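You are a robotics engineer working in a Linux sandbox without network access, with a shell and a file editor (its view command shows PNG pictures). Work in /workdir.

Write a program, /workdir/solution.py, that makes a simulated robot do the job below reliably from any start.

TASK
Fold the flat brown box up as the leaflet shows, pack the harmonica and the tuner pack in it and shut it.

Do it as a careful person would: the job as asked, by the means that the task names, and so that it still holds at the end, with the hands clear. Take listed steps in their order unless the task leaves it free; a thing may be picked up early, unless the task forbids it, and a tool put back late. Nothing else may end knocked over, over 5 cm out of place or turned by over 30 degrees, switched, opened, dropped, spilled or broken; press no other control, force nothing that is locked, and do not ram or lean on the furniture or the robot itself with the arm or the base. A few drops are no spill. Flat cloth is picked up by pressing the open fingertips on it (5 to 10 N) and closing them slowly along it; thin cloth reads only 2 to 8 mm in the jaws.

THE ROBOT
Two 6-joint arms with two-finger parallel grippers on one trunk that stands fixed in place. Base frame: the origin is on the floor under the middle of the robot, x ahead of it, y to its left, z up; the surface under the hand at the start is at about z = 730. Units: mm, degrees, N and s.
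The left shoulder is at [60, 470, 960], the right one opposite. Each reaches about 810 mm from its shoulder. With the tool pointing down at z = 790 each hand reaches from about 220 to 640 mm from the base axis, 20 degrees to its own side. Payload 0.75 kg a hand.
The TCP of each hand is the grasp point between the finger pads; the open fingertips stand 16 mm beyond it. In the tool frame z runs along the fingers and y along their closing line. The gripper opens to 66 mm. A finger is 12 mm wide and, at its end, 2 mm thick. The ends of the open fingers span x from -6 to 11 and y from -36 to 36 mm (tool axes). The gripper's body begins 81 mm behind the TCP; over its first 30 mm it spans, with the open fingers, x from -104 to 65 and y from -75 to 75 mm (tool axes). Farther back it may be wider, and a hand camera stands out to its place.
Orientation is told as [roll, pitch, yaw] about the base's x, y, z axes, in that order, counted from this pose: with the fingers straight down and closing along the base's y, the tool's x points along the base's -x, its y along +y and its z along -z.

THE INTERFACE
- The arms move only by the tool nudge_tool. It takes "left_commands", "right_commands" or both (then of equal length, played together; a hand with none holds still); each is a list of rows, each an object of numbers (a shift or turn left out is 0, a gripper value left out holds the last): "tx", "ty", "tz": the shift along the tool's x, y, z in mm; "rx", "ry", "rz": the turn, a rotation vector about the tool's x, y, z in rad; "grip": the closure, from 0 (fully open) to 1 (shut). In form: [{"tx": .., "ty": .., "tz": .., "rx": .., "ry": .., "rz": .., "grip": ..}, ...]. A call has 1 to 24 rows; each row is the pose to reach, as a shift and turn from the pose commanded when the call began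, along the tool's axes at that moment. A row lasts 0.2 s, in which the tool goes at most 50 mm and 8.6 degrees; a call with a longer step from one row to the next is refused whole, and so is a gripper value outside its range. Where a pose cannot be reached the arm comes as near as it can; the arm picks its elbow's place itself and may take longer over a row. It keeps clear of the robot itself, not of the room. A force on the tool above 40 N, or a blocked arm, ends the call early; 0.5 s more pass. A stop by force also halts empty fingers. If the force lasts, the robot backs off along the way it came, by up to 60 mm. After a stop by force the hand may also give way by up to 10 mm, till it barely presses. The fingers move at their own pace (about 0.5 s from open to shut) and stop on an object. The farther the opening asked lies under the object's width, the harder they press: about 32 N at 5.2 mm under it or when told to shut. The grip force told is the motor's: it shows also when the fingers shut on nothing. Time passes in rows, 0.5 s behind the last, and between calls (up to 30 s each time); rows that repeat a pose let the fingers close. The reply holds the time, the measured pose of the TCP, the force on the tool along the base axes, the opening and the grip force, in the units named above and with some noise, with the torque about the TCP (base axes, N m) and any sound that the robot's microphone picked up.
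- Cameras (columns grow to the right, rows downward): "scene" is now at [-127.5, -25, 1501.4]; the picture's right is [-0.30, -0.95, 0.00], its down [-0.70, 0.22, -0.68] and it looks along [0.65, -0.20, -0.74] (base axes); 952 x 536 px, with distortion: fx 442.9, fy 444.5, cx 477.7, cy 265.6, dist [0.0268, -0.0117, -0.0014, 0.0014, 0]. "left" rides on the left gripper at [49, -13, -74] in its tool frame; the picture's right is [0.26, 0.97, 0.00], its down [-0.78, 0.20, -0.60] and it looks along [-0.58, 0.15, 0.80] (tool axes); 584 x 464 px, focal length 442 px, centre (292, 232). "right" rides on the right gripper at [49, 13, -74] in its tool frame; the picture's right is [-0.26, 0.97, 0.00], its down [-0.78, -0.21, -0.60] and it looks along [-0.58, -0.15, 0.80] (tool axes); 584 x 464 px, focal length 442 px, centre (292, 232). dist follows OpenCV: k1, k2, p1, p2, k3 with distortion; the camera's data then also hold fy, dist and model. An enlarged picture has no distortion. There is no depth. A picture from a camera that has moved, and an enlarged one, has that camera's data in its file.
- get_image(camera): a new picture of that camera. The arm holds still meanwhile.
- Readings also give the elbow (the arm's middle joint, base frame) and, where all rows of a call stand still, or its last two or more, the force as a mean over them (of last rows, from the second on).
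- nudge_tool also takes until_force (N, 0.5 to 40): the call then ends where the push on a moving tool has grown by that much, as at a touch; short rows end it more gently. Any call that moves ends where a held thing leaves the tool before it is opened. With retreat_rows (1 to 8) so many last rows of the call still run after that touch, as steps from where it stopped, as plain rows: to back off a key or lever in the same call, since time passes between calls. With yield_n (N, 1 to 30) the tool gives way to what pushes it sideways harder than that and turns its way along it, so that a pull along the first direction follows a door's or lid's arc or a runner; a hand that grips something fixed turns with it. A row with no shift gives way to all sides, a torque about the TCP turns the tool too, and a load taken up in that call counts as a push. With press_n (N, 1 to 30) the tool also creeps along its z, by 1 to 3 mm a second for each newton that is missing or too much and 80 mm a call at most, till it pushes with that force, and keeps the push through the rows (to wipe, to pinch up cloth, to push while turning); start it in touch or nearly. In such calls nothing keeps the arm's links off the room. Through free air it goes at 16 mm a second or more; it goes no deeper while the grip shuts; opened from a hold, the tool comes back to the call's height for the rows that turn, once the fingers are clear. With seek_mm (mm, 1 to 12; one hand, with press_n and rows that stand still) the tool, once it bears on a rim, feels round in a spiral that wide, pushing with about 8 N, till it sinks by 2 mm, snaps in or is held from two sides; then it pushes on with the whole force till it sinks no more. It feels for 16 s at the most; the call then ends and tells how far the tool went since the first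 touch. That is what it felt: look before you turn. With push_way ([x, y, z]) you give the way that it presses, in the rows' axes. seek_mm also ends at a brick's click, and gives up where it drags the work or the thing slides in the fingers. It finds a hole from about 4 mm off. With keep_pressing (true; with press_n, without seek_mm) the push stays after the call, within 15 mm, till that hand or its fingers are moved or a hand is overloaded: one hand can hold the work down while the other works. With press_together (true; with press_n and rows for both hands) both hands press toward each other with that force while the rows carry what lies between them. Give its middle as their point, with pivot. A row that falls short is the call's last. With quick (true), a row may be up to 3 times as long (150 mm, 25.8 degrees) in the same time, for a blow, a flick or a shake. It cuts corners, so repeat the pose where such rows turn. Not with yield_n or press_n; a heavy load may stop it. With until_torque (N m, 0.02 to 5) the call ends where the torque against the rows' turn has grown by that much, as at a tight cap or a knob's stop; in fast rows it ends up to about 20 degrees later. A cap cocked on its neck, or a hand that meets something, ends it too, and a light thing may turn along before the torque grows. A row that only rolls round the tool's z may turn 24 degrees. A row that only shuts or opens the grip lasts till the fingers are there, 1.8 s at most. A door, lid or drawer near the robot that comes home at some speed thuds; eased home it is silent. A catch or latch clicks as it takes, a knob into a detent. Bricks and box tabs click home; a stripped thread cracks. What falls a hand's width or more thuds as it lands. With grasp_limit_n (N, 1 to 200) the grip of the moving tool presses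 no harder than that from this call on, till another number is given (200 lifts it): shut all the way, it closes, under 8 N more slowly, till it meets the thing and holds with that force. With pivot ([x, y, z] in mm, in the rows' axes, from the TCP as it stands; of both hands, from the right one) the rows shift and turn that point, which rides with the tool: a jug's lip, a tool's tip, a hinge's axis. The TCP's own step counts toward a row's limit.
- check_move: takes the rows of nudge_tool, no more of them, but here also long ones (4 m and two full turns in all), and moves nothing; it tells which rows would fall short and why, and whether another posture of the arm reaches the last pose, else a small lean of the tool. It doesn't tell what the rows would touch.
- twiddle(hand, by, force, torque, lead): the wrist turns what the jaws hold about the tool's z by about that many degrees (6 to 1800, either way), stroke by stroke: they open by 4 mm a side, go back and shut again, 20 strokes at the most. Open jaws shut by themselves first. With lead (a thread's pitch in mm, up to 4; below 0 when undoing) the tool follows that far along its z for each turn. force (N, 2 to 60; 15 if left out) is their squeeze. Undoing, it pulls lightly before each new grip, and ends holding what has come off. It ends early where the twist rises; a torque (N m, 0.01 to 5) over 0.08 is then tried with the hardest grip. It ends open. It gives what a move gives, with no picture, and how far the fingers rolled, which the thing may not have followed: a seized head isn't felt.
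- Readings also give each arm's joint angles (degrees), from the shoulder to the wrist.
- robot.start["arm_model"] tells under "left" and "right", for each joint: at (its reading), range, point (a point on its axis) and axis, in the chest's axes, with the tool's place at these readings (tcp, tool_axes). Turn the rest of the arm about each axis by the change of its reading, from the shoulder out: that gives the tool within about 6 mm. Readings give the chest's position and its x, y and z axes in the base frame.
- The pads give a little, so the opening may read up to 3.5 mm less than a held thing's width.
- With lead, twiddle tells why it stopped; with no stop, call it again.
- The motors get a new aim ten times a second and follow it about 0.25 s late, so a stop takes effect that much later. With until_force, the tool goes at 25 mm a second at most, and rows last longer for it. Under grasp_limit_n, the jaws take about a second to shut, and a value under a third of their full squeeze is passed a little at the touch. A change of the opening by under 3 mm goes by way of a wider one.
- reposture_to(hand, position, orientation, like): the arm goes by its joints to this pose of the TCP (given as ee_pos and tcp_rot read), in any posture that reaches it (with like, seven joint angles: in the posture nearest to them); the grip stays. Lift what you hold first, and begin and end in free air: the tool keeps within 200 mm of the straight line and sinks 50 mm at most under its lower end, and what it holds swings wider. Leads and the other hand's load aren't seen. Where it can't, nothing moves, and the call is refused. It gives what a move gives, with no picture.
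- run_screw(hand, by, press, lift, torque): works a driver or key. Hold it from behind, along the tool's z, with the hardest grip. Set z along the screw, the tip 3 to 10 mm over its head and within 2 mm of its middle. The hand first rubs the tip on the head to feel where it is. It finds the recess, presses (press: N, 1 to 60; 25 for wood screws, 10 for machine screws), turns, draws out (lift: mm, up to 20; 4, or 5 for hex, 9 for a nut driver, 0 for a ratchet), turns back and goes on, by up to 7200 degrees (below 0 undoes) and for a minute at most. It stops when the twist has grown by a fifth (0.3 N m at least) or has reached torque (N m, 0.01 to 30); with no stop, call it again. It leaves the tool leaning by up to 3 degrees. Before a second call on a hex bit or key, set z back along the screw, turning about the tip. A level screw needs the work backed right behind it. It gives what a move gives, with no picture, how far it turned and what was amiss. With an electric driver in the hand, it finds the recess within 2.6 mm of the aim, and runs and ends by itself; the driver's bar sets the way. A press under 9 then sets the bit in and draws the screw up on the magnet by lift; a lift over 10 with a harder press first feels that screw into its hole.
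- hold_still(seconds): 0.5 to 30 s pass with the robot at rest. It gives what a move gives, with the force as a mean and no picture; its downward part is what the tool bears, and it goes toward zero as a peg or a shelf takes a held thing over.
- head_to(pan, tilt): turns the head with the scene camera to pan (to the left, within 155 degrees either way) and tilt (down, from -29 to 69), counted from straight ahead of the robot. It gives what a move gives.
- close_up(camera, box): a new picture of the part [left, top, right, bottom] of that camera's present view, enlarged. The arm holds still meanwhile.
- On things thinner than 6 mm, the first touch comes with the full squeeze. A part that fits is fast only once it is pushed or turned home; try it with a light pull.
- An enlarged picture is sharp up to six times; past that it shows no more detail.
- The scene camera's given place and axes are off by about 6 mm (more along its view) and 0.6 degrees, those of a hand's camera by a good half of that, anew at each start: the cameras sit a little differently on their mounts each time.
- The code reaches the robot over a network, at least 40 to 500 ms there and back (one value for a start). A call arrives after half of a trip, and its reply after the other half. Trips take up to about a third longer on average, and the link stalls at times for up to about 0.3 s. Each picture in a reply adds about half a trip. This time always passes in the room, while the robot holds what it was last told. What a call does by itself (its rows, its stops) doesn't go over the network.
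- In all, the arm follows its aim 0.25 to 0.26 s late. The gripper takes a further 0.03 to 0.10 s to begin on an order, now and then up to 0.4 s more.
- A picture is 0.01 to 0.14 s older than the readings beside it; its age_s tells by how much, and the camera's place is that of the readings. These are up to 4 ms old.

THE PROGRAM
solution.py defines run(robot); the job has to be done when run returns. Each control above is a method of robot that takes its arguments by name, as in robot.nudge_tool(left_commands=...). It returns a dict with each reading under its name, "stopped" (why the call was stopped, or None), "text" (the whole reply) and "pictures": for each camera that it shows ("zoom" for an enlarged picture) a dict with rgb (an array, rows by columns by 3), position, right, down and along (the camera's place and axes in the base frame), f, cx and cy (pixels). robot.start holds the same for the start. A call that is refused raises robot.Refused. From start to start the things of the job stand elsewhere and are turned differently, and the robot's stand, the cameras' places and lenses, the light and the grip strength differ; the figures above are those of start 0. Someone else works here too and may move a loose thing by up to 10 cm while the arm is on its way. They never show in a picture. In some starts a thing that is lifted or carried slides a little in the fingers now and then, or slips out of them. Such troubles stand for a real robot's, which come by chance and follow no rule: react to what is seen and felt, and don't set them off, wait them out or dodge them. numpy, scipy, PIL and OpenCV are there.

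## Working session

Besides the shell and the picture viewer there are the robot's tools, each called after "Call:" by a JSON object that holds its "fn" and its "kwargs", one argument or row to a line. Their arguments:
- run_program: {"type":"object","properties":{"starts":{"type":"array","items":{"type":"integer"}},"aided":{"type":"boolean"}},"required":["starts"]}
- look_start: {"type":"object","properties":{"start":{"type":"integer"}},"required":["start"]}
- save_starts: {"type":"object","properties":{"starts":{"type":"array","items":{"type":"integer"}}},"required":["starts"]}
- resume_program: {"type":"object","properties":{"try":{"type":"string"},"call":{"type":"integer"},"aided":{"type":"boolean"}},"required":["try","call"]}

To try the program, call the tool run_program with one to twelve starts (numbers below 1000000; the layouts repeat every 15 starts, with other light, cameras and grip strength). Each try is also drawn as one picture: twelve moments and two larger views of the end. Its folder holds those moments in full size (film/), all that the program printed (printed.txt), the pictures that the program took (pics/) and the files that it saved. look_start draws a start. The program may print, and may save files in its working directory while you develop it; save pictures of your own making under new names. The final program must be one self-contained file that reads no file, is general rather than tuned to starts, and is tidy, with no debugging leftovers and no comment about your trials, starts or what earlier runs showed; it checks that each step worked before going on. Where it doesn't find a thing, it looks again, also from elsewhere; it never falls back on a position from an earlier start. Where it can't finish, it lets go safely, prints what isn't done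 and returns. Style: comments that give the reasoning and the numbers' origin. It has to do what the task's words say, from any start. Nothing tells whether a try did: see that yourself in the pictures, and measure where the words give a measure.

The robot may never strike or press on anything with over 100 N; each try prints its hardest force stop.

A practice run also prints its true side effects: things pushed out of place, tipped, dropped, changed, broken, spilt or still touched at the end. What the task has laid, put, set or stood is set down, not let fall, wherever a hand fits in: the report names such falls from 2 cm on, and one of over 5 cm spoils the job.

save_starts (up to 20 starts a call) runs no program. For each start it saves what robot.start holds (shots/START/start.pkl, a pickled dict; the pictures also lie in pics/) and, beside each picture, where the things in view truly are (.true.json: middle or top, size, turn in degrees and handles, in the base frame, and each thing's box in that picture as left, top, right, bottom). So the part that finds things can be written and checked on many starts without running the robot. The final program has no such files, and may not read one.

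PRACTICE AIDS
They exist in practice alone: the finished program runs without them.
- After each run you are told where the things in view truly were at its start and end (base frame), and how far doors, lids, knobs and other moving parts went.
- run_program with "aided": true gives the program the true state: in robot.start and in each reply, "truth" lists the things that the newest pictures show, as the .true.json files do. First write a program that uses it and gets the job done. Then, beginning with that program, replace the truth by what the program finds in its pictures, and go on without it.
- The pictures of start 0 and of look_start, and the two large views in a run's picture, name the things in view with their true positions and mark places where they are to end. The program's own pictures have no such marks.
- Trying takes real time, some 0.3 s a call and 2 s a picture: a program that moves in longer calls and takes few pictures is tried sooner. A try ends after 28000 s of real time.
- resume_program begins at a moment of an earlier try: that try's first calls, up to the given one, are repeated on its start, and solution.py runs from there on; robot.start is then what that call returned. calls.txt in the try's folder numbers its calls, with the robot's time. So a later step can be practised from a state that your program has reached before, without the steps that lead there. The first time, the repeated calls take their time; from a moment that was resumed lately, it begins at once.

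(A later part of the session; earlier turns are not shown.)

```bash
cd /workdir && cat src/a_kin.py src/b_motion.py
```

```text
import cv2
import numpy as np
from scipy.ndimage import map_coordinates
from scipy.optimize import least_squares
from scipy.spatial.transform import Rotation

# --------------------------------------------------------------------------- arms

HANDS = {"left": 1, "right": -1}            # the sign of each shoulder's y
X, Y, Z = np.eye(3)
DOWN = np.diag([-1.0, 1.0, -1.0])           # tool axes at roll = pitch = yaw = 0
FLANGE = np.array([[0, 0, 1.0], [0, 1, 0], [-1, 0, 0]])
# Link lengths as in robot.start["arm_model"].
UPPER_ARM, FOREARM, HAND = np.array([60.0, 0, 300]), 300.0, 199.8
TIP = np.array([3.6, 0, 16.5])              # middle between the fingertips, tool frame
OPEN = 66.0


class Trouble(Exception):
    """A step that did not work and cannot be mended."""


def turn(axis, degrees):
    return Rotation.from_rotvec(np.radians(degrees) * np.asarray(axis, float)).as_matrix()


def rotvec(R):
    return Rotation.from_matrix(R).as_rotvec()


def spin(i, radians):
    """Rotation about coordinate axis i; much quicker than the general form."""
    c, s, j, k = np.cos(radians), np.sin(radians), (i + 1) % 3, (i + 2) % 3
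    R = np.eye(3)
    R[j, j], R[k, k], R[k, j], R[j, k] = c, c, s, -s
    return R


def shoulder(hand):
    return np.array([60.1, 470.0 * HANDS[hand] - 0.1, 960.0])


def forward(hand, q):
    """TCP position and axes at joint angles q, with a point on and the axis of each joint."""
    s, q = -HANDS[hand], np.radians(q)
    p, R, points, axes = shoulder(hand), np.eye(3), [], []
    chain = ((2, s, q[0], 0 * X), (1, 1, q[1], UPPER_ARM), (1, 1, q[2] - np.pi / 2, FOREARM * X),
             (0, s, q[3], 0 * X), (1, 1, q[4], 0 * X), (0, s, q[5], HAND * X))
    for i, sign, angle, link in chain:
        points.append(p)
        axes.append(R[:, i] * sign)
        R = R @ spin(i, angle * sign)
        p = p + R @ link
    return p, R @ FLANGE, np.array(points), np.array(axes)


def inverse(hand, p, R):
    """Joint angles for a TCP pose (elbow up, wrist bent down), or None out of reach."""
    s, w = -HANDS[hand], p - HAND * R[:, 2] - shoulder(hand)
    waist, d, upper = np.arctan2(w[1], w[0]), np.linalg.norm(w), np.linalg.norm(UPPER_ARM)
    if d >= upper + FOREARM:
        return None
    up = np.arctan2(np.hypot(w[0], w[1]), w[2]) - np.arccos((upper**2 + d**2 - FOREARM**2) / (2 * upper * d))
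    bend = np.pi - np.arccos((upper**2 + FOREARM**2 - d**2) / (2 * upper * FOREARM))
    lift = up - np.arctan2(UPPER_ARM[0], UPPER_ARM[2])
    M = (spin(2, waist) @ spin(1, up + bend - np.pi / 2)).T @ R @ FLANGE.T
    return np.degrees([s * waist, lift, up + bend - lift, s * np.arctan2(M[1, 0], -M[2, 0]),
                       np.arccos(np.clip(M[0, 0], -1, 1)), s * np.arctan2(M[0, 1], M[0, 2])])


def aim(fingers, closing):
    """Tool axes with the fingers along one direction and the closing line nearest another."""
    z = np.asarray(fingers, float) / np.linalg.norm(fingers)
    y = np.asarray(closing, float) - z * (z @ closing)
    y /= np.linalg.norm(y)
    return np.stack([np.cross(y, z), y, z], 1)


def leaning(hand, tilt, closing=None):
    """Fingers down, tilted along y away from the hand's shoulder. By default they close
    along x, with the bulky camera bracket on the upper side."""
    s, t = HANDS[hand], np.radians(tilt)
    return aim([0, -s * np.sin(t), -np.cos(t)], s * X if closing is None else closing)


def reaching(hand, x, tilt):
    """As leaning, but pointing outward at the ends of the working range: near the robot that
    keeps the gripper off the arms' mounting plate, far from it it gives reach."""
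    k = np.clip((x - 400) / 150, -1, 1)
    return turn(Z, HANDS[hand] * k * 20) @ turn(Y, -k * 10) @ leaning(hand, tilt)


def spatula(hand, tilt, yaw=0.0):
    """Leaning with one finger under the other: the lower one (its tool y has the sign of
    HANDS[hand]) is a ramp that slides under a panel. The camera bracket points away from
    the robot; the other way round the wrist's roll would be at its stop."""
    s, t = HANDS[hand], np.radians(tilt)
    return turn(Z, s * yaw) @ leaning(hand, tilt, np.array([0, np.cos(t), -s * np.sin(t)]))


def read_pose(reply, hand):
    R = Rotation.from_euler("xyz", reply[hand + "_tcp_rot"], degrees=True).as_matrix() @ DOWN
    return np.array(reply[hand + "_ee_pos"], float), R

# Each joint acts as a spring behind a band of dry friction. Both were measured from the
# readings: how far a joint trails its order when moving, and how it yields to a push.
TRAIL = np.array([0.08, 0.85, 0.25, 0.18, 0.15, 0.18])      # degrees
STIFFNESS = np.array([1.2, 4.8, 3.7, 1.2, 1.8, 0.3])        # N m per degree
FAST, SLOW = 40.0, 10.0                                     # mm per row of 0.2 s


class Way:
    """A waypoint: fingertip place and tool axes in the base frame, the opening (None keeps
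    it), the force the tool is to exert there, the pace to it and rows to rest there."""

    def __init__(self, p, R, gap=None, force=(0, 0, 0), pace=FAST, rest=0):
        self.p, self.R, self.force = np.array(p, float), R, np.array(force, float)
        self.gap, self.pace, self.rest = gap, pace, rest


class Arm:
    """Turns true fingertip poses into orders for one soft, miscalibrated arm."""

    def __init__(self, hand, reply):
        self.hand = hand
        self.offset = np.zeros(6)       # true joint angles minus read ones
        self.sag = np.zeros(6)          # what the order has to lead the reading by, at rest
        self.heading = np.zeros(6)      # which side of its friction band each joint is on
        self.gap = OPEN
        self.adopt(reply)

    def adopt(self, reply):
        """Take the measured pose as the ordered one, as the robot does after a stop."""
        self.order = read_pose(reply, self.hand)
        self.q = inverse(self.hand, *self.order)
        self.force = np.zeros(3)

    def tip(self, q=None):
        p, R = forward(self.hand, (self.q if q is None else q) + self.offset)[:2]
        return p + R @ TIP, R

    def plan(self, ways):
        """One (joints, opening, force) for each row along the waypoints."""
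        rows, (p, R), force, gap = [], self.tip(), self.force, self.gap
        for w in ways:
            spun, to_gap = rotvec(R.T @ w.R), gap if w.gap is None else w.gap
            n = int(np.ceil(max(1, np.linalg.norm(w.p - p) / w.pace, np.degrees(np.linalg.norm(spun)) / 7.5,
                                np.linalg.norm(w.force - force) / 6) - 1e-6))
            for f in list(np.arange(1, n + 1) / n) + [1.0] * w.rest:
                axes = R @ Rotation.from_rotvec(spun * f).as_matrix()
                q = inverse(self.hand, p + (w.p - p) * f - axes @ TIP, axes)
                if q is None:
                    raise Trouble("a place is out of the %s hand's reach" % self.hand)
                rows.append((q - self.offset, gap + (to_gap - gap) * f, force + (w.force - force) * f))
            p, R, force, gap = w.p, w.R, w.force, to_gap
        return rows

    def advance(self, q, gap, force):
        """The order that brings the joints to q while the fingertip exerts the force."""
        self.heading = np.clip(self.heading + (q - self.q) / 0.1, -1, 1)
        self.q, self.gap, self.force = q, gap, force
        p, R, points, axes = forward(self.hand, q)
        torque = np.cross(axes, p + R @ TIP - points) @ force / 1000
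        return forward(self.hand, q + self.sag + TRAIL * self.heading + torque / STIFFNESS)[:2] + (gap,)


class Rig:
    """The robot with both arms."""

    def __init__(self, robot):
        self.robot, self.reading = robot, robot.start
        self.arms = {hand: Arm(hand, robot.start) for hand in HANDS}

    def call(self, name, **arguments):
        reply = getattr(self.robot, name)(**arguments)
        if "left_ee_pos" in reply:
            self.reading = reply
        return reply

    def joints(self, hand):
        return inverse(hand, *read_pose(self.reading, hand))

    def tip(self, hand):
        """Where the fingertips truly are."""
        return self.arms[hand].tip(self.joints(hand))

    def gap(self, hand):
        return self.reading[hand + "_finger_gap"]

    def move(self, settle=False, **ways):
        """Play the waypoints given for each hand together. With settle the hands end in
        free air, and what they fall short by there is added to later orders."""
        plans = {hand: self.arms[hand].plan(w) for hand, w in ways.items()}
        last = {hand: self.arms[hand].order + (self.arms[hand].gap,) for hand in plans}
        rows = []
        for i in range(max(map(len, plans.values()))):
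            new = {hand: self.arms[hand].advance(*plan[min(i, len(plan) - 1)]) for hand, plan in plans.items()}
            spun = {hand: rotvec(last[hand][1].T @ new[hand][1]) for hand in plans}
            # A row may go 50 mm and 8.6 degrees.
            n = 1 + int(max(max(np.linalg.norm(new[hand][0] - last[hand][0]) / 49,
                                np.degrees(np.linalg.norm(spun[hand])) / 8.4) for hand in plans))
            for f in np.arange(1, n + 1) / n:
                rows.append({hand: (last[hand][0] + (new[hand][0] - last[hand][0]) * f,
                                    last[hand][1] @ Rotation.from_rotvec(spun[hand] * f).as_matrix(),
                                    new[hand][2]) for hand in plans})
            last = new
        for first in range(0, len(rows), 24):
            self.send(rows[first:first + 24])
        if settle:
            for hand in plans:
                arm = self.arms[hand]
                arm.sag = arm.sag + 0.8 * (arm.q - self.joints(hand))

    def send(self, rows):
        commands = {}
        for hand in rows[0]:
            p0, R0 = self.arms[hand].order
            commands[hand + "_commands"] = [
                dict(zip(("tx", "ty", "tz", "rx", "ry", "rz", "grip"),
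                         map(float, np.r_[R0.T @ (p - p0), rotvec(R0.T @ R), np.clip(1 - gap / OPEN, 0, 1)])))
                for p, R, gap in (row[hand] for row in rows)]
            self.arms[hand].order = rows[-1][hand][:2]
        reply = self.call("nudge_tool", **commands)
        if reply["stopped"]:
            for hand in rows[0]:
                self.arms[hand].adopt(reply)
            raise Trouble(reply["stopped"])
```

```bash
cd /workdir && cat src/c_box.py src/e_job.py dev/devkit.py dev/main.py dev/main_keep.py dev/build.sh
```

```text
# ---------------------------------------------------------------------------- the box
# The box frame has its origin under the middle of the floor, y towards the front wall and
# z up. All sizes were measured in pictures of the flat blank.

BOARD_TOP, BOARD_THICK, CARD = 738.0, 8.0, 3.0


def mirrored(half):
    return half + [(-x, y) for x, y in half[::-1]]


def make_panels():
    """name: (parent, outward direction, distance of the crease from the middle, flat outline)"""
    panels = {
        "floor": (None, None, 0, mirrored([(86.5, -81.5), (86.5, 81.5)])),
        "front": ("floor", Y, 81.5, mirrored([(86.5, 81.5), (87.8, 85), (87.8, 134.5)])),
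        "top": ("front", Y, 134.5, mirrored([(83.8, 134.5), (83.8, 141.2)])),
        "inner": ("top", Y, 141.2, mirrored([(83.8, 141.2), (81, 192), (65.5, 192), (63.8, 195),
                                             (32, 195), (30.3, 192)])),
        "back": ("floor", -Y, 81.5, mirrored([(86.4, -134.7), (86.4, -81.5)])),
        "lid": ("back", -Y, 134.7, mirrored([(82.3, -287.7), (82.3, -134.7)])),
        "flap": ("lid", -Y, 287.7, mirrored([(66, -332.3), (77, -287.7)])),
    }
    ear = [(89.6, 78.3), (137.6, 78.3), (137.6, 118), (127.5, 137.8), (89.6, 137.8)]
    wing = [(82.3, -281), (127, -263.8), (127, -190.3), (118, -173), (109, -160), (100, -150),
            (90.7, -143), (82.3, -141)]
    for s in (1, -1):
        for name, parent, outward, crease, outline in (
                ("side", "floor", s * X, 86.5, [(86.5, -78.3), (139.3, -78.3), (139.3, 78.3), (86.5, 78.3)]),
                ("front ear", ("side", s), Y, 78.3, ear),
                ("back ear", ("side", s), -Y, 78.3, [(x, -y) for x, y in ear[::-1]]),
                ("wing", "lid", s * X, 82.3, wing)):
            panels[name, s] = (parent, outward, crease, [(s * x, y) for x, y in outline[::s]])
    return panels


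PANELS = make_panels()


def inside(outline, points):
    """Which of the points lie within the outline."""
    a = np.array(outline, float)
    b = np.roll(a, -1, 0)
    x, y = points[:, :1], points[:, 1:2]
    crosses = (a[:, 1] > y) != (b[:, 1] > y)
    at = a[:, 0] + (y - a[:, 1]) * (b[:, 0] - a[:, 0]) / np.where(crosses, b[:, 1] - a[:, 1], 1)
    return (crosses & (x < at)).sum(1) % 2 == 1


def finger(which, gap):
    """Points on the last 48 mm of a finger (which: the sign of its tool y), from TIP.
    It tapers on all four sides, as measured in pictures."""
    depth, across = (a.ravel() for a in np.meshgrid(np.arange(0, 48.1, 0.5), np.linspace(0, 1, 5)))
    x = (-5.1 - 0.376 * depth) * (1 - across) + (5.1 + 0.298 * depth) * across
    return np.concatenate([np.stack([x, which * (gap / 2 + y), -depth], 1)
                           for y in (0.107 * depth, 1.8 + 0.46 * depth)])


class Box:
    """Where the box lies and how far each crease is folded."""

    def __init__(self, x, y, yaw):
        self.put(x, y, yaw)
        self.angles = dict.fromkeys(PANELS, 0.0)

    def put(self, x, y, yaw):
        self.p, self.yaw, self.R = np.array([x, y, BOARD_TOP]), yaw, turn(Z, yaw)

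    def fold(self, name, angles=()):
        """Rotation and shift that take a panel from the flat blank into the box frame."""
        parent, outward, crease, _ = PANELS[name]
        if parent is None:
            return np.eye(3), np.zeros(3)
        R0, p0 = self.fold(parent, angles)
        R = turn(np.cross(outward, Z), dict(angles).get(name, self.angles[name]))
        hinge = outward * crease + Z * CARD / 2
        return R0 @ R, p0 + R0 @ (hinge - R @ hinge)

    def way(self, p, R, gap=None, force=(0, 0, 0), **how):
        """A waypoint given in the box frame."""
        return Way(self.p + self.R @ np.asarray(p, float), self.R @ R, gap, self.R @ np.asarray(force, float), **how)


def touching(name, placed, spot, R, gap, which):
    """TIP's place at which a finger, its tip over a spot of the flat blank, just touches the
    outer face of that panel, placed as given. A finger that slants meets the panel's edge
    before its tip meets the face, which this takes into account. which = 0 is both fingers."""
    Rp, pp = placed
    local = Rp.T @ R
    tip = np.array([*spot, 0.0]) - local @ (Y * which * gap / 2)
    points = tip + np.concatenate([finger(w, gap) for w in ([which] if which else [1, -1])]) @ local.T
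    over = inside(PANELS[name][3], points)
    return pp + Rp @ (tip - Z * (points[over, 2].max() if over.any() else 0))


def lowest(R, gap):
    """How far the fingers reach below TIP."""
    return -min((finger(w, gap) @ R.T)[:, 2].min() for w in (1, -1))

# ---------------------------------------------------------------------------- the job

CLEAR = 75.0        # fingertip height that passes over the 53 mm walls
SET = 0.57          # share of its deepest fold that a crease keeps after a short hold


class Job:
    def __init__(self, robot):
        self.rig = Rig(robot)

    # ---- small moves

    def above(self, hand, way, height=CLEAR):
        """Waypoints that rise, cross over and end above a waypoint."""
        p, R = self.rig.arms[hand].tip()
        z = BOARD_TOP + height
        rise = [Way([p[0], p[1], z], R)] if p[2] < z - 1 else []
        return rise + [Way([way.p[0], way.p[1], max(z, way.p[2])], way.R, way.gap)]

    def approach(self, height=CLEAR, **ways):
        """Bring hands over the top to waypoints in free air and take out their sag there."""
        self.rig.move(settle=True, **{hand: self.above(hand, w, height) + [w] for hand, w in ways.items()})

    def pressing(self, spot, R, force=15.0, z=CARD):
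        """A hovering waypoint, and those from there to shut fingertips pressing on a spot."""
        p = np.array([*spot, z + lowest(R, 0)])
        return (self.box.way(p + 20 * Z, R, 0),
                [self.box.way(p + 2 * Z, R, pace=SLOW), self.box.way(p, R, force=-force * Z)])

    def against(self, name, spot, R, gap, which, angles, push=0.0, along=0.0, off=0.0, tilt=None, **how):
        """A waypoint with a finger on a panel's outer face, the creases being at the given
        angles. It pushes into the face and along it to the crease, or stands off it."""
        Rp, pp = self.box.fold(name, angles)
        if tilt:
            Rp, pp = tilt[0] @ Rp, tilt[0] @ pp + tilt[1]
        p = touching(name, (Rp, pp), spot, R, gap, which) - off * Rp[:, 2]
        way = self.box.way(p, R, gap, Rp @ (push * Z - along * PANELS[name][1]), **how)
        way.angles, way.tilt = angles, tilt
        return way

    def wait(self, seconds):
        self.rig.call("hold_still", seconds=seconds)

    # ---- the sides

    def slide(self, distance):
        """Push the flat blank along its x by the edges of its two ends."""
        s, box, ways, starts = np.sign(distance), self.box, {}, {}
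        for hand, x, y in (("left", 82.6, 163), ("right", 72.7, -305)):
            R = reaching(hand, box.p[0] - s * x, 30)
            start = np.array([-s * (x + 11), y, lowest(R, 0)])
            end = start + X * (distance + s * 9)
            starts[hand] = box.way(start + 15 * Z, R, 0)
            ways[hand] = [box.way(start, R, force=-6 * Z, pace=SLOW, rest=1),
                          box.way(end, R, force=s * 3 * X - 6 * Z, pace=7, rest=1),
                          box.way(end - 4 * s * X, R), box.way(end - 4 * s * X + 25 * Z, R)]
        self.approach(**starts)
        self.rig.move(**ways)
        box.put(*(box.p + box.R @ X * distance)[:2], box.yaw)

    def lever(self, s):
        """Press the overhanging lid wing down to the table: the rest of the blank tips up."""
        R = reaching("right", self.box.p[0] + s * 120, 25)
        hover, press = self.pressing((s * 120.5, -227), R, 5)
        self.approach(right=hover)
        self.rig.move(right=press + [Way(press[-1].p - 4 * Z, R, force=-12 * Z, pace=1.5)])

    def hold_floor(self, spot=(0, -25), force=18.0):
        """The right hand presses the floor down, wherever the floor stands now."""
        p, R = self.rig.arms["right"].tip()
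        hover, press = self.pressing(spot, leaning("right", 38), force)
        hover.p = hover.p + 20 * Z
        self.rig.move(right=[Way(p + 8 * Z, R, pace=3)])
        self.approach(right=hover)
        self.rig.move(right=press)

    def fold_side(self, s, levered):
        """Slide the lower finger in under the front ear, up to the side, and swing the side
        to 130 degrees; further on its ears would jam on the flat walls."""
        box, side, ear = self.box, ("side", s), ("front ear", s)
        R, low = spatula("left", 42, np.clip((box.p[0] + s * 124 - 400) / 6, -22, 22)), 1

        def level(y, z, **how):
            p = np.array([s * 124, y, z]) - R @ (Y * low * OPEN / 2)
            return box.way(p, R, OPEN, **how)

        def on_side(angle, **how):
            return self.against(side, (s * 124, 77), R, OPEN, low, {side: angle, ear: 42 - angle / 5}, **how)

        if levered:
            self.lever(-s)
            see(self, "levered")
        z = 3.5 if levered else -4.5
        self.approach(left=level(150, 24))
        self.rig.move(left=[level(150, z, pace=SLOW, rest=1), level(122, z, pace=SLOW)])
        see(self, "in")
        if levered:
            self.hold_floor()
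            see(self, "held")
        self.rig.move(left=[level(100, z + 1, force=-2 * Y, pace=7), level(78, 3.5, force=-3 * Y, pace=7)])
        see(self, "deep")
        self.rig.move(left=[on_side(a, push=min(5, a / 4), pace=12) for a in (10, 20, 32, 45, 60, 75, 90, 105, 118, 130)])
        self.wait(3)
        see(self, "side held")
        box.angles.update({side: 130 * SET, ear: 20})
        self.rig.move(left=[on_side(a) for a in (110, 90, 74)] + [on_side(74, off=7)])

    # ---- the ears

    def fold_ear(self, hand, name):
        """Sweep an ear round to 150 degrees with shut fingertips, so that it rests near 90."""
        s, end = name[1], HANDS[hand]
        R = reaching(hand, self.box.p[0] + s * 100, 25)

        def on_ear(angle, **how):
            return self.against(name, (s * 120, end * (78.3 + 38)), R, 0, 0, {name: angle}, **how)

        start = on_ear(0, off=12)
        self.approach(**{hand: start})
        self.rig.move(**{hand: [on_ear(a, push=min(1.5, a / 20), pace=13) for a in range(0, 151, 15)]})
        self.wait(2.5)
        see(self, "ear held")
        self.box.angles[name] = 150 * SET
        self.rig.move(**{hand: [on_ear(a) for a in (125, 100, 85)] + [on_ear(85, off=6)]})
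import pickle
np.set_printoptions(precision=1,suppress=True,linewidth=170)
NAMES={'left side':('side',1),'right side':('side',-1),'left front ear':('front ear',1),'right front ear':('front ear',-1),'left back ear':('back ear',1),'right back ear':('back ear',-1),'left lid wing':('wing',1),'right lid wing':('wing',-1),'front wall':'front','wall top':'top','inner wall':'inner','back wall':'back','lid':'lid','lid flap':'flap','':'floor'}
def short(k): return k if isinstance(k,str) else k[0].replace('front ','f').replace('back ','b')+'+-'[k[1]<0]
class Dev: n=0; tr={}; sc=None; dry=False
_call=Rig.call
def call(self,name,**k):
    r=_call(self,name,**k); Dev.n+=1
    for t in r.get('truth',[]):
        n=t['name'].replace('flat brown box','').strip(); Dev.tr[NAMES.get(n,n)]=(Dev.n,t)
    if r.get('stopped'): print('STOP',Dev.n,r['stopped'])
    for l in r.get('text','').split('\n'):
        if 'sound' in l.lower() or 'click' in l or 'short' in l: print('   #',Dev.n,l[:200])
    return r
Rig.call=call
def proj(p,P):
    d=np.asarray(P,float)-p['position']; z=d@p['along']
    return np.stack([p['cx']+p['f']*(d@p['right'])/z,p['cy']+p.get('fy',p['f'])*(d@p['down'])/z],-1)
def zoom(job,at=(0,0,20),half=200):
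    rig=job.rig; P=job.box.p+at
    if Dev.sc is None: Dev.sc={k:v for k,v in rig.call('get_image',camera='scene')['pictures']['scene'].items() if k!='rgb'}
    u,v=proj(Dev.sc,P); w=half*Dev.sc['f']/np.linalg.norm(P-Dev.sc['position'])
    return rig.call('close_up',camera='scene',box=[int(max(0,u-w)),int(max(0,v-w*.7)),int(min(952,u+w)),int(min(536,v+w*.7))])
def state(job,tag):
    rig,box=job.rig,job.box; o=[]
    for h in HANDS:
        p,R=rig.tip(h); g=rig.arms[h].tip()[0]
        o.append('%s%s e%s F%s g%.0f'%(h[0].upper(),np.round(box.R.T@(p-box.p)).astype(int),np.round(p-g).astype(int),np.round(rig.reading[h+'_ft_force']).astype(int),rig.gap(h)))
    print('%d %.0fs %s:'%(Dev.n,rig.reading['t'],tag),' '.join(o).replace('  ',' ').replace('[ ','['))
def see(job,tag,at=(0,0,20),half=200):
    if Dev.dry: return
    zoom(job,at,half); state(job,tag); o=[]
    for n,(k,t) in Dev.tr.items():
        old='' if k==Dev.n else '?'
        if 'now' in t and abs(t['now'])>1.5: o.append('%s %.0f%s'%(short(n),t['now'],old))
        elif n=='floor': o.insert(0,'BOX %s yaw %.0f tilt %s%s'%(np.round(np.array(t['centre'])-job.box.p).astype(int),t['yaw']%360-180-job.box.yaw,t['tilt'],old))
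    print('      ',', '.join(o))
def true_locate(job):
    if Dev.dry: return
    zoom(job); k,t=Dev.tr['floor']; c=np.array(t['centre'][:2]); yaw=t['yaw']%360-180
    # panel middles refine the yaw, which is told in whole degrees
    num=den=0
    for n,(kk,u) in Dev.tr.items():
        if kk==Dev.n and n in('lid','flap','inner','front','back'):
            d=np.array(u['centre'][:2])-c
            if abs(d[1])>60: num+=-d[0]*d[1]; den+=d[1]**2
    if den>2e4: yaw=np.clip(np.degrees(num/den),yaw-.5,yaw+.5)
    job.box.put(c[0],c[1],yaw)
def save(job,tag):
    if Dev.dry: return
    d=dict(arms={h:a.__dict__ for h,a in job.rig.arms.items()},box=job.box.__dict__,job={k:v for k,v in job.__dict__.items() if k not in('rig','box','eyes')},n=Dev.n,sc=Dev.sc,tr=Dev.tr)
    if hasattr(job,'eyes'): d['eyes']={k:v for k,v in job.eyes.__dict__.items() if k!='rig'}
    pickle.dump(d,open('state_%s.pkl'%tag,'wb')); print('== saved',tag,'call',Dev.n,'t',job.rig.reading['t'])
def load(job,path):
    d=pickle.load(open(path,'rb')); job.box=Box(0,0,0); job.box.__dict__.update(d['box']); job.__dict__.update(d['job'])
    for h,a in d['arms'].items(): job.rig.arms[h].__dict__.update(a)
    if 'eyes' in d: job.eyes.__dict__.update(d['eyes'])
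    Dev.n,Dev.sc,Dev.tr=d['n'],d['sc'],d['tr']
def stage(t):
    if Dev.dry: Dev.stage(t)
def begin(robot):
    job=Job(robot); Dev.job=job
    T={t['name']:t for t in robot.start['truth']}; t=T['flat brown box']
    job.box=Box(t['centre'][0],t['centre'][1],t['yaw']%360-180)
    if not Dev.dry:
        job.rig.arms['left'].offset=np.array([0.42,0.76,-0.84,-1.97,1.68,-1.65]); job.rig.arms['right'].offset=np.array([0.68,0.03,-0.19,-1.1,-0.07,1.31])
    job.rig.call('head_to',pan=0,tilt=52)
    return job
def part1(job):
    box=job.box; x0=box.p[0]; s=job.s=-1 if x0>410 else 1
    stage('slide'); job.slide(s*58); true_locate(job); save(job,'slid')
    stage('side1'); job.fold_side(-s,True); see(job,'side 1'); save(job,'side1')
    stage('side2'); true_locate(job); job.fold_side(s,False); see(job,'side 2'); save(job,'sides')
    true_locate(job)
    for s in(1,-1): stage('fear%d'%s); job.fold_ear('left',('front ear',s)); see(job,'ear')
    save(job,'fears')
def run(robot):
    job=begin(robot); part1(job)
def run(robot):
    job=Job(robot); load(job,'/workdir/runs/020_start0/state_side1.pkl'); box=job.box; s=-1
    true_locate(job)
    for yaw in (-22,0):
        R=spatula('left',42,yaw)
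        def level(y,z,**how): return box.way(np.array([s*124,y,z])-R@(Y*OPEN/2),R,OPEN,**how)
        job.approach(left=level(150,24)); state(job,'hover')
        for y,z in ((150,8),(150,2),(150,-1),(150,-4.5),(143,-4.5),(136,-4.5),(128,-4.5)):
            try: job.rig.move(left=[level(y,z,pace=5)])
            except Trouble: break
            p,Rm=job.rig.tip('left'); print(y,z,box.R.T@(p+Rm@Y*33-box.p),end=' '); state(job,'')
            if np.linalg.norm(job.rig.reading['left_ft_force'])>22: break
        see(job,'end',(-124,138,0),70); job.rig.call('get_image',camera='left')
        job.rig.move(left=[level(150,0,pace=5),level(150,24)])
def stage(t):
    if Dev.dry: Dev.stage(t)
def begin(robot):
    job=Job(robot); Dev.job=job
    T={t['name']:t for t in robot.start['truth']}; t=T['flat brown box']
    job.box=Box(t['centre'][0],t['centre'][1],t['yaw']%360-180)
    if not Dev.dry:
        job.rig.arms['left'].offset=np.array([0.42,0.76,-0.84,-1.97,1.68,-1.65]); job.rig.arms['right'].offset=np.array([0.68,0.03,-0.19,-1.1,-0.07,1.31])
    job.rig.call('head_to',pan=0,tilt=52)
    return job
def part1(job):
    box=job.box; x0=box.p[0]; s=job.s=-1 if x0>410 else 1
    stage('slide'); job.slide(s*58); true_locate(job); save(job,'slid')
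    stage('side1'); job.fold_side(-s,True); see(job,'side 1'); save(job,'side1')
    stage('side2'); true_locate(job); job.fold_side(s,False); see(job,'side 2'); save(job,'sides')
    true_locate(job)
    for s in(1,-1): stage('fear%d'%s); job.fold_ear('left',('front ear',s)); see(job,'ear')
    save(job,'fears')
def run(robot):
    job=begin(robot); part1(job)
cd /workdir; cat src/[a-y]_*.py dev/devkit.py dev/main.py > solution.py
```

View /workdir/start0/pics/000_scene.png

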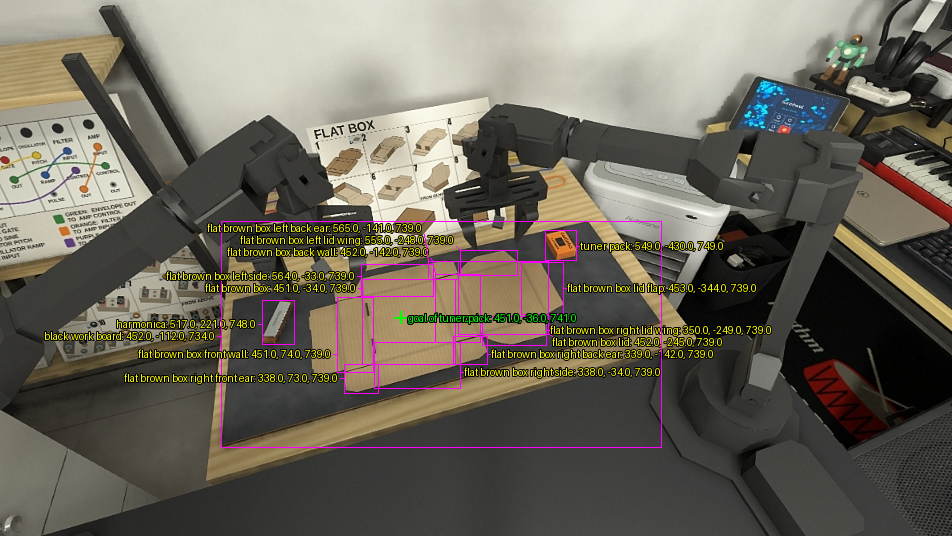

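```bash
cd /workdir && ls runs/021_start0 runs/021_start0/pics runs/021_start0/film pics start0/pics shots/0 shots/0/pics; cat runs/021_start0/printed.txt; cat dev/dry.py; cat dev/mont.py dev/u.py
```

```text
pics:
all.png
m.png
top.png

runs/021_start0:
calls.txt
film
film.png
pics
printed.txt
solution.py

runs/021_start0/film:
00_0s.png
01_8s.png
02_17s.png
03_23s.png
04_30s.png
05_35s.png
06_35s.png
07_40s.png
08_46s.png
09_51s.png
10_56s.png
11_56s.png

runs/021_start0/pics:
028_zoom.json
028_zoom.png
029_zoom.json
029_zoom.png
038_zoom.json
038_zoom.png
039_left.json
039_left.png
051_zoom.json
051_zoom.png
052_left.json
052_left.png

shots/0:
pics
start.pkl

shots/0/pics:
000_left.json
000_left.png
000_left.true.json
000_right.json
000_right.png
000_right.true.json
000_scene.json
000_scene.png
000_scene.true.json

start0/pics:
000_left.json
000_left.png
000_right.json
000_right.png
000_scene.json
000_scene.png
24 38s hover: L[-130 126  49] e[3 -1 3] F[0 1 1] g66 R[1 -26  5] e[0 -2 -1] F[0 -1 20] g0
150 8 [-123.3  150.6    6.2] 25 40s : L[-132 128  28] e[1 0 -2] F[-1 1 2] g66 R[1 -26  5] e[0 -2 -1] F[0 -1 18] g0
150 2 [-123.4  149.8    0.9] 26 40s : L[-133 127  23] e[1 0 -1] F[-1 1 3] g66 R[1 -26  5] e[0 -2 -1] F[0 0 17] g0
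150 -1 [-124.1  150.2   -3.3] 27 41s : L[-133 127  19] e[0 0 -2] F[-1 2 2] g66 R[1 -25  5] e[0 -1 -1] F[1 0 17] g0
150 -4.5 [-124.7  150.5   -6.1] 28 42s : L[-134 128  16] e[-1 1 -2] F[-1 1 2] g66 R[1 -25  5] e[0 -1 -1] F[0 -2 18] g0
143 -4.5 [-124.2  149.5   -6.7] 29 43s : L[-132 126  15] e[1 6 -2] F[-6 12 11] g66 R[1 -26  5] e[0 -2 -1] F[1 0 16] g0
136 -4.5 [-123.9  149.1   -6.7] 30 44s : L[-131 125  15] e[2 12 -2] F[-12 22 22] g66 R[2 -26  5] e[1 -2 -1] F[0 1 16] g0
31 44s end: L[-131 125  15] e[2 12 -2] F[-12 22 22] g66 R[2 -26  5] e[1 -2 -1] F[0 1 16] g0
       BOX [0 0 1] yaw -0 tilt 0, fear+ 50
34 47s hover: L[-125 127  46] e[-1 1 0] F[1 0 1] g66 R[1 -25  5] e[0 -1 -1] F[-1 -1 18] g0
150 8 [-125.5  149.9    6.5] 35 49s : L[-125 125  28] e[-1 0 -2] F[-1 2 2] g66 R[1 -25  5] e[0 -1 -1] F[0 -2 18] g0
150 2 [-125.6  150.     1.1] 36 50s : L[-125 125  23] e[-1 0 -1] F[-2 2 3] g66 R[1 -25  5] e[0 -1 -1] F[-1 -1 19] g0
150 -1 [-125.7  150.1   -2.7] 37 50s : L[-125 125  19] e[-1 0 -2] F[-2 2 2] g66 R[1 -25  5] e[0 -1 -1] F[0 -1 18] g0
150 -4.5 [-125.   149.5   -6.7] 38 51s : L[-125 125  15] e[-1 -1 -2] F[0 1 2] g66 R[1 -25  5] e[0 -1 -1] F[0 -1 18] g0
143 -4.5 [-124.6  143.    -6.9] 39 52s : L[-124 118  15] e[0 0 -3] F[-2 2 2] g66 R[1 -25  5] e[0 -1 -1] F[0 -1 17] g0
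136 -4.5 [-123.   137.5   -7.1] 40 53s : L[-123 113  15] e[1 1 -3] F[-1 3 2] g66 R[1 -25  5] e[0 -1 -1] F[-1 -1 18] g0
128 -4.5 [-120.5  132.9   -7.4] 41 54s : L[-120 108  14] e[4 5 -3] F[-3 8 7] g66 R[1 -25  5] e[0 -1 -1] F[1 -1 17] g0
42 54s end: L[-120 108  14] e[4 5 -3] F[-3 8 7] g66 R[1 -25  5] e[0 -1 -1] F[1 -1 17] g0
       BOX [0 1 1] yaw -0 tilt 0, fear+ 50
"""offline dry run: reach and collisions.  usage: dry.py layouts [verbose]"""
import sys,pickle,glob,json,os
from scipy.spatial import cKDTree
src=''.join(open(f).read() for f in sorted(glob.glob('/workdir/src/[a-y]_*.py')))+open('/workdir/dev/devkit.py').read()+open('/workdir/dev/main.py').read()
exec(src)
Dev.dry=True
def cuboid(x,y,z,st=5):
    g=np.meshgrid(*[np.linspace(a,b,int(abs(b-a)/st)+2) for a,b in(x,y,z)],indexing='ij')
    m=np.zeros(g[0].shape,bool); m[[0,-1]]=m[:,[0,-1]]=m[:,:,[0,-1]]=True
    return np.stack([a[m] for a in g],1)
def parts(h,gap):
    s=HANDS[h]; f=np.concatenate([finger(w,gap).reshape(2,5,-1,3)[:,:,::3].reshape(-1,3) for w in(1,-1)])
    root=np.concatenate([cuboid((-24,26),(w*(gap/2+6),w*(gap/2+27)),(-72,-33)) for w in(1,-1)])-TIP
    return dict(finger=f,root=root,rail=cuboid((-20,20),(-76,76),(-100,-72))-TIP,cam=cuboid((40,65),(-s*26,0),(-94,-71))-TIP,
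                d405=np.concatenate([cuboid((-110,-62),(-22,22),(-137,-93)),cuboid((-62,-20),(-15,15),(-130,-105))])-TIP,body=cuboid((-30,30),(-35,35),(-215,-100),8)-TIP)
def seg(P,a,b):
    t=np.clip((P-a)@(b-a)/((b-a)@(b-a)+1e-9),0,1); return np.linalg.norm(P-a-t[:,None]*(b-a),axis=1)
def prism(P,poly,z0=0,z1=3):
    a=np.array(poly,float); lo,hi=a.min(0)-25,a.max(0)+25
    P=P[(P[:,0]>lo[0])&(P[:,0]<hi[0])&(P[:,1]>lo[1])&(P[:,1]<hi[1])&(P[:,2]>z0-25)&(P[:,2]<z1+25)]
    if not len(P): return 25
    d=np.min([seg(P[:,:2],u,v) for u,v in zip(a,np.roll(a,-1,0))],0); ins=inside(poly,P); dz=np.maximum(z0-P[:,2],P[:,2]-z1)
    out=np.where(ins,dz,np.hypot(d,np.maximum(dz,0))).min()
    deep=ins&(dz<0.5)
    if deep.any() and z1-z0<4:
        near=ins&(np.abs(P[:,2]-1.5)<12)
        return min(out,-min(d[deep].max(),max(P[near,2].max()-z0,0),max(z1-P[near,2].min(),0)))
    return out
class Fake:
    def __init__(s,k): s.start=pickle.load(open('/workdir/shots/%d/start.pkl'%k,'rb'))
    def __getattr__(s,n):
        def f(**k):
            Dev.t+=k.get('seconds',.5); return {'text':''}
        return f
REP={}
def note(k,v,lim):
    if v<lim: k=(Dev.tag,)+k; REP[k]=min(REP.get(k,1e9),v)
def check(job,poses,ang,G,moving):
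    box=job.box; clouds={}
    for h,(p,R,gap) in poses.items():
        q=inverse(h,p-R@TIP,R)
        if q is None: note((h,'UNREACHABLE'),-1,0); continue
        note((h,'reach'),605.9-np.linalg.norm(p-R@TIP-HAND*R[:,2]-shoulder(h)),12)
        note((h,'q1'),70-q[1],3); note((h,'q3'),175-abs(q[3]),8); note((h,'q4hi'),126-q[4],5); note((h,'q4lo'),q[4],15); note((h,'q5'),175-abs(q[5]),8); note((h,'q2'),178-q[2],8)
        if h in Dev.q: note((h,'jump'),-np.abs(q-Dev.q[h]).max(),-25)
        Dev.q[h]=q
        c={n:p+P@R.T for n,P in parts(h,gap).items()}
        pts=forward(h,q)[2]; t=np.linspace(0,1,25)[:,None]
        c['arm']=np.concatenate([pts[2]+(pts[4]-pts[2])*t+d*26 for d in(X,-X,Y,-Y,Z,-Z)]); clouds[h]=c
        Dev.log.append((Dev.tag,h,q))
        if h not in moving and not ang: continue
        for n,P in c.items():
            note((h,n,'plate'),np.hypot(np.maximum(P[:,0]-180,0),np.maximum(P[:,2]-833,0)).min(),8)
            B=(P-Dev.board[0])@Dev.board[1]
            note((h,n,'board'),prism(B,mirrored([(165,-430),(165,430)]),-8,0),-1.5 if n=='finger' else 4)
            note((h,n,'table'),P[:,2].min()-730,0 if n=='finger' else 4)
            for nm,(pp,RR,sz) in Dev.items.items():
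                note((h,n,nm),prism((P-pp)@RR,mirrored([(sz[0]/2,-sz[1]/2),(sz[0]/2,sz[1]/2)]),-sz[2]/2,sz[2]/2),4)
            m=(B[:,1]<225)&(P[:,2]<985); note((h,n,'leaflet'),(205+(P[m,2]-730)*.68-B[m,0]).min(initial=99)*.82,6)
            L=((P-box.p)@box.R-G[1])@G[0]
            for k in PANELS:
                Rp,pp=box.fold(k,ang)
                note((h,n,short(k)),prism((L-pp)@Rp,PANELS[k][3]),-2 if n=='finger' else 3)
    if len(clouds)==2:
        for n,P in clouds['left'].items():
            T=cKDTree(P)
            for m,Q in clouds['right'].items():
                note(('hands',n,m),T.query(Q,distance_upper_bound=30)[0].min(),15)
I=(np.eye(3),np.zeros(3))
def move(self,settle=False,**ways):
    job=Dev.job; seqs={}
    for h,ws in ways.items():
        a=self.arms[h]; rows=[]; prev=Dev.prev.get(h)
        for w in ws:
            try: r=a.plan([w])
            except Trouble: note((h,'UNREACHABLE'),-1,0); continue
            A=getattr(w,'angles',None); G=getattr(w,'tilt',None) or I
            for i,(q,g,F) in enumerate(r):
                f=(i+1)/len(r); ang={}
                if A is not None:
                    P=prev if prev is not None else {}
                    ang={k:P.get(k,job.box.angles[k])*(1-f)+v*f for k,v in A.items()}
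                rows.append((a.tip(q)+(g,),ang,G,i==len(r)-1 or G is I))
            a.q,a.gap,a.force=r[-1]; prev=A
        Dev.prev[h]=prev; seqs[h]=rows
    seqs={h:r for h,r in seqs.items() if r}
    if not seqs: return
    n=max(map(len,seqs.values())); Dev.t+=n*.2+.7*(1+n//24)
    for i in range(n):
        poses={h:a.tip()+(a.gap,) for h,a in self.arms.items()}; ang={}; G=I; ok=True
        for h,r in seqs.items():
            poses[h],a,g,o=r[min(i,len(r)-1)]; ang.update(a); ok&=o
            if g is not I: G=g
        if ok and Dev.on: check(job,poses,ang,G,seqs)
Rig.move=move
Rig.joints=lambda s,h:s.arms[h].q
Rig.gap=lambda s,h:s.arms[h].gap
if __name__=='__main__':
  only=sys.argv[2].split(',') if len(sys.argv)>2 else None
  def stage(t): Dev.tag=t; Dev.on=only is None or any(t.startswith(o) for o in only)
  Dev.stage=staticmethod(stage)
  for k in eval('[%s]'%sys.argv[1]):
    T={}
    for f in glob.glob(f'/workdir/shots/{k}/pics/*.true.json'):
        d=json.load(open(f)); d=d if isinstance(d,list) else d.get('things',d)
        for t in d: T[t['name']]=t
    rb=Fake(k); rb.start['truth']=list(T.values())
    b=T['black work board']; Dev.board=(np.r_[b['centre'][:2],738.],turn(Z,b['yaw']+90)); Dev.leaf=b['centre'][0]+235
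    Dev.items={n[:5]:(np.array(T[n]['centre']),turn(Z,T[n]['yaw']),T[n]['size']) for n in('harmonica','tuner pack')}
    Dev.t=0; Dev.log=[]; Dev.prev={}; Dev.q={}; stage('start'); REP.clear()
    run(rb)
    print('layout',k,'time %.0f'%Dev.t)
    tags={}
    for kk,v in REP.items(): tags.setdefault(kk[0],[]).append('%s %.0f'%('/'.join(x[0].upper() if x in HANDS else x for x in kk[1:]),v))
    for t,v in tags.items(): print('  ',t+':',', '.join(v))
    if os.environ.get('Q'):
        for t in dict.fromkeys(l[0] for l in Dev.log):
            for h in HANDS:
                q=np.array([l[2] for l in Dev.log if l[0]==t and l[1]==h])
                if len(q) and np.ptp(q,axis=0).max()>1: print('     ',t,h,q.min(0).round(),q.max(0).round())
import sys,cv2,numpy as np,glob,os
# mont.py cols width files...
cols=int(sys.argv[1]); w=int(sys.argv[2]); fs=sys.argv[3:]
ims=[]
for f in fs:
    im=cv2.imread(f); h=int(w*0.565)
    s=min(w/im.shape[1],h/im.shape[0]); im=cv2.resize(im,None,fx=s,fy=s,interpolation=cv2.INTER_AREA)
    c=np.zeros((h,w,3),np.uint8); c[:min(h,im.shape[0]),:min(w,im.shape[1])]=im[:h,:w]
    cv2.putText(c,os.path.basename(f)[:-4],(4,16),0,0.55,(0,255,255),2); ims.append(c)
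while len(ims)%cols: ims.append(np.zeros_like(ims[0]))
cv2.imwrite('/workdir/pics/m.png',np.vstack([np.hstack(ims[i:i+cols]) for i in range(0,len(ims),cols)]))
import json, numpy as np, cv2
def load(path):
    p=json.load(open(path[:-4]+'.json'))
    for k in ('position','right','down','along'): p[k]=np.array(p[k],float)
    p['rgb']=cv2.imread(path)[:,:,::-1].copy()
    return p
def proj(p,X):
    d=np.asarray(X,float)-p['position']; z=d@p['along']
    x=(d@p['right'])/z; y=(d@p['down'])/z
    if 'dist' in p:
        k1,k2,p1,p2,k3=p['dist']; r2=x*x+y*y; g=1+k1*r2+k2*r2*r2+k3*r2**3
        x,y=x*g+2*p1*x*y+p2*(r2+2*x*x), y*g+p1*(r2+2*y*y)+2*p2*x*y
    return np.stack([p['cx']+p['f']*x,p['cy']+p.get('fy',p['f'])*y],-1)
def top(p,x0,x1,y0,y1,z,s):
    xs=np.arange(x1,x0,-1/s); ys=np.arange(y1,y0,-1/s)
    Y,X=np.meshgrid(ys,xs)
    uv=proj(p,np.stack([X,Y,np.full_like(X,z)],-1)).astype(np.float32)
    return cv2.remap(p['rgb'],uv[...,0],uv[...,1],cv2.INTER_CUBIC)
```

```bash
cd /workdir && python3 dev/mont.py 2 700 runs/021_start0/pics/038_zoom.png runs/021_start0/pics/039_left.png runs/021_start0/pics/051_zoom.png runs/021_start0/pics/052_left.png
```

```text
(no output)
```

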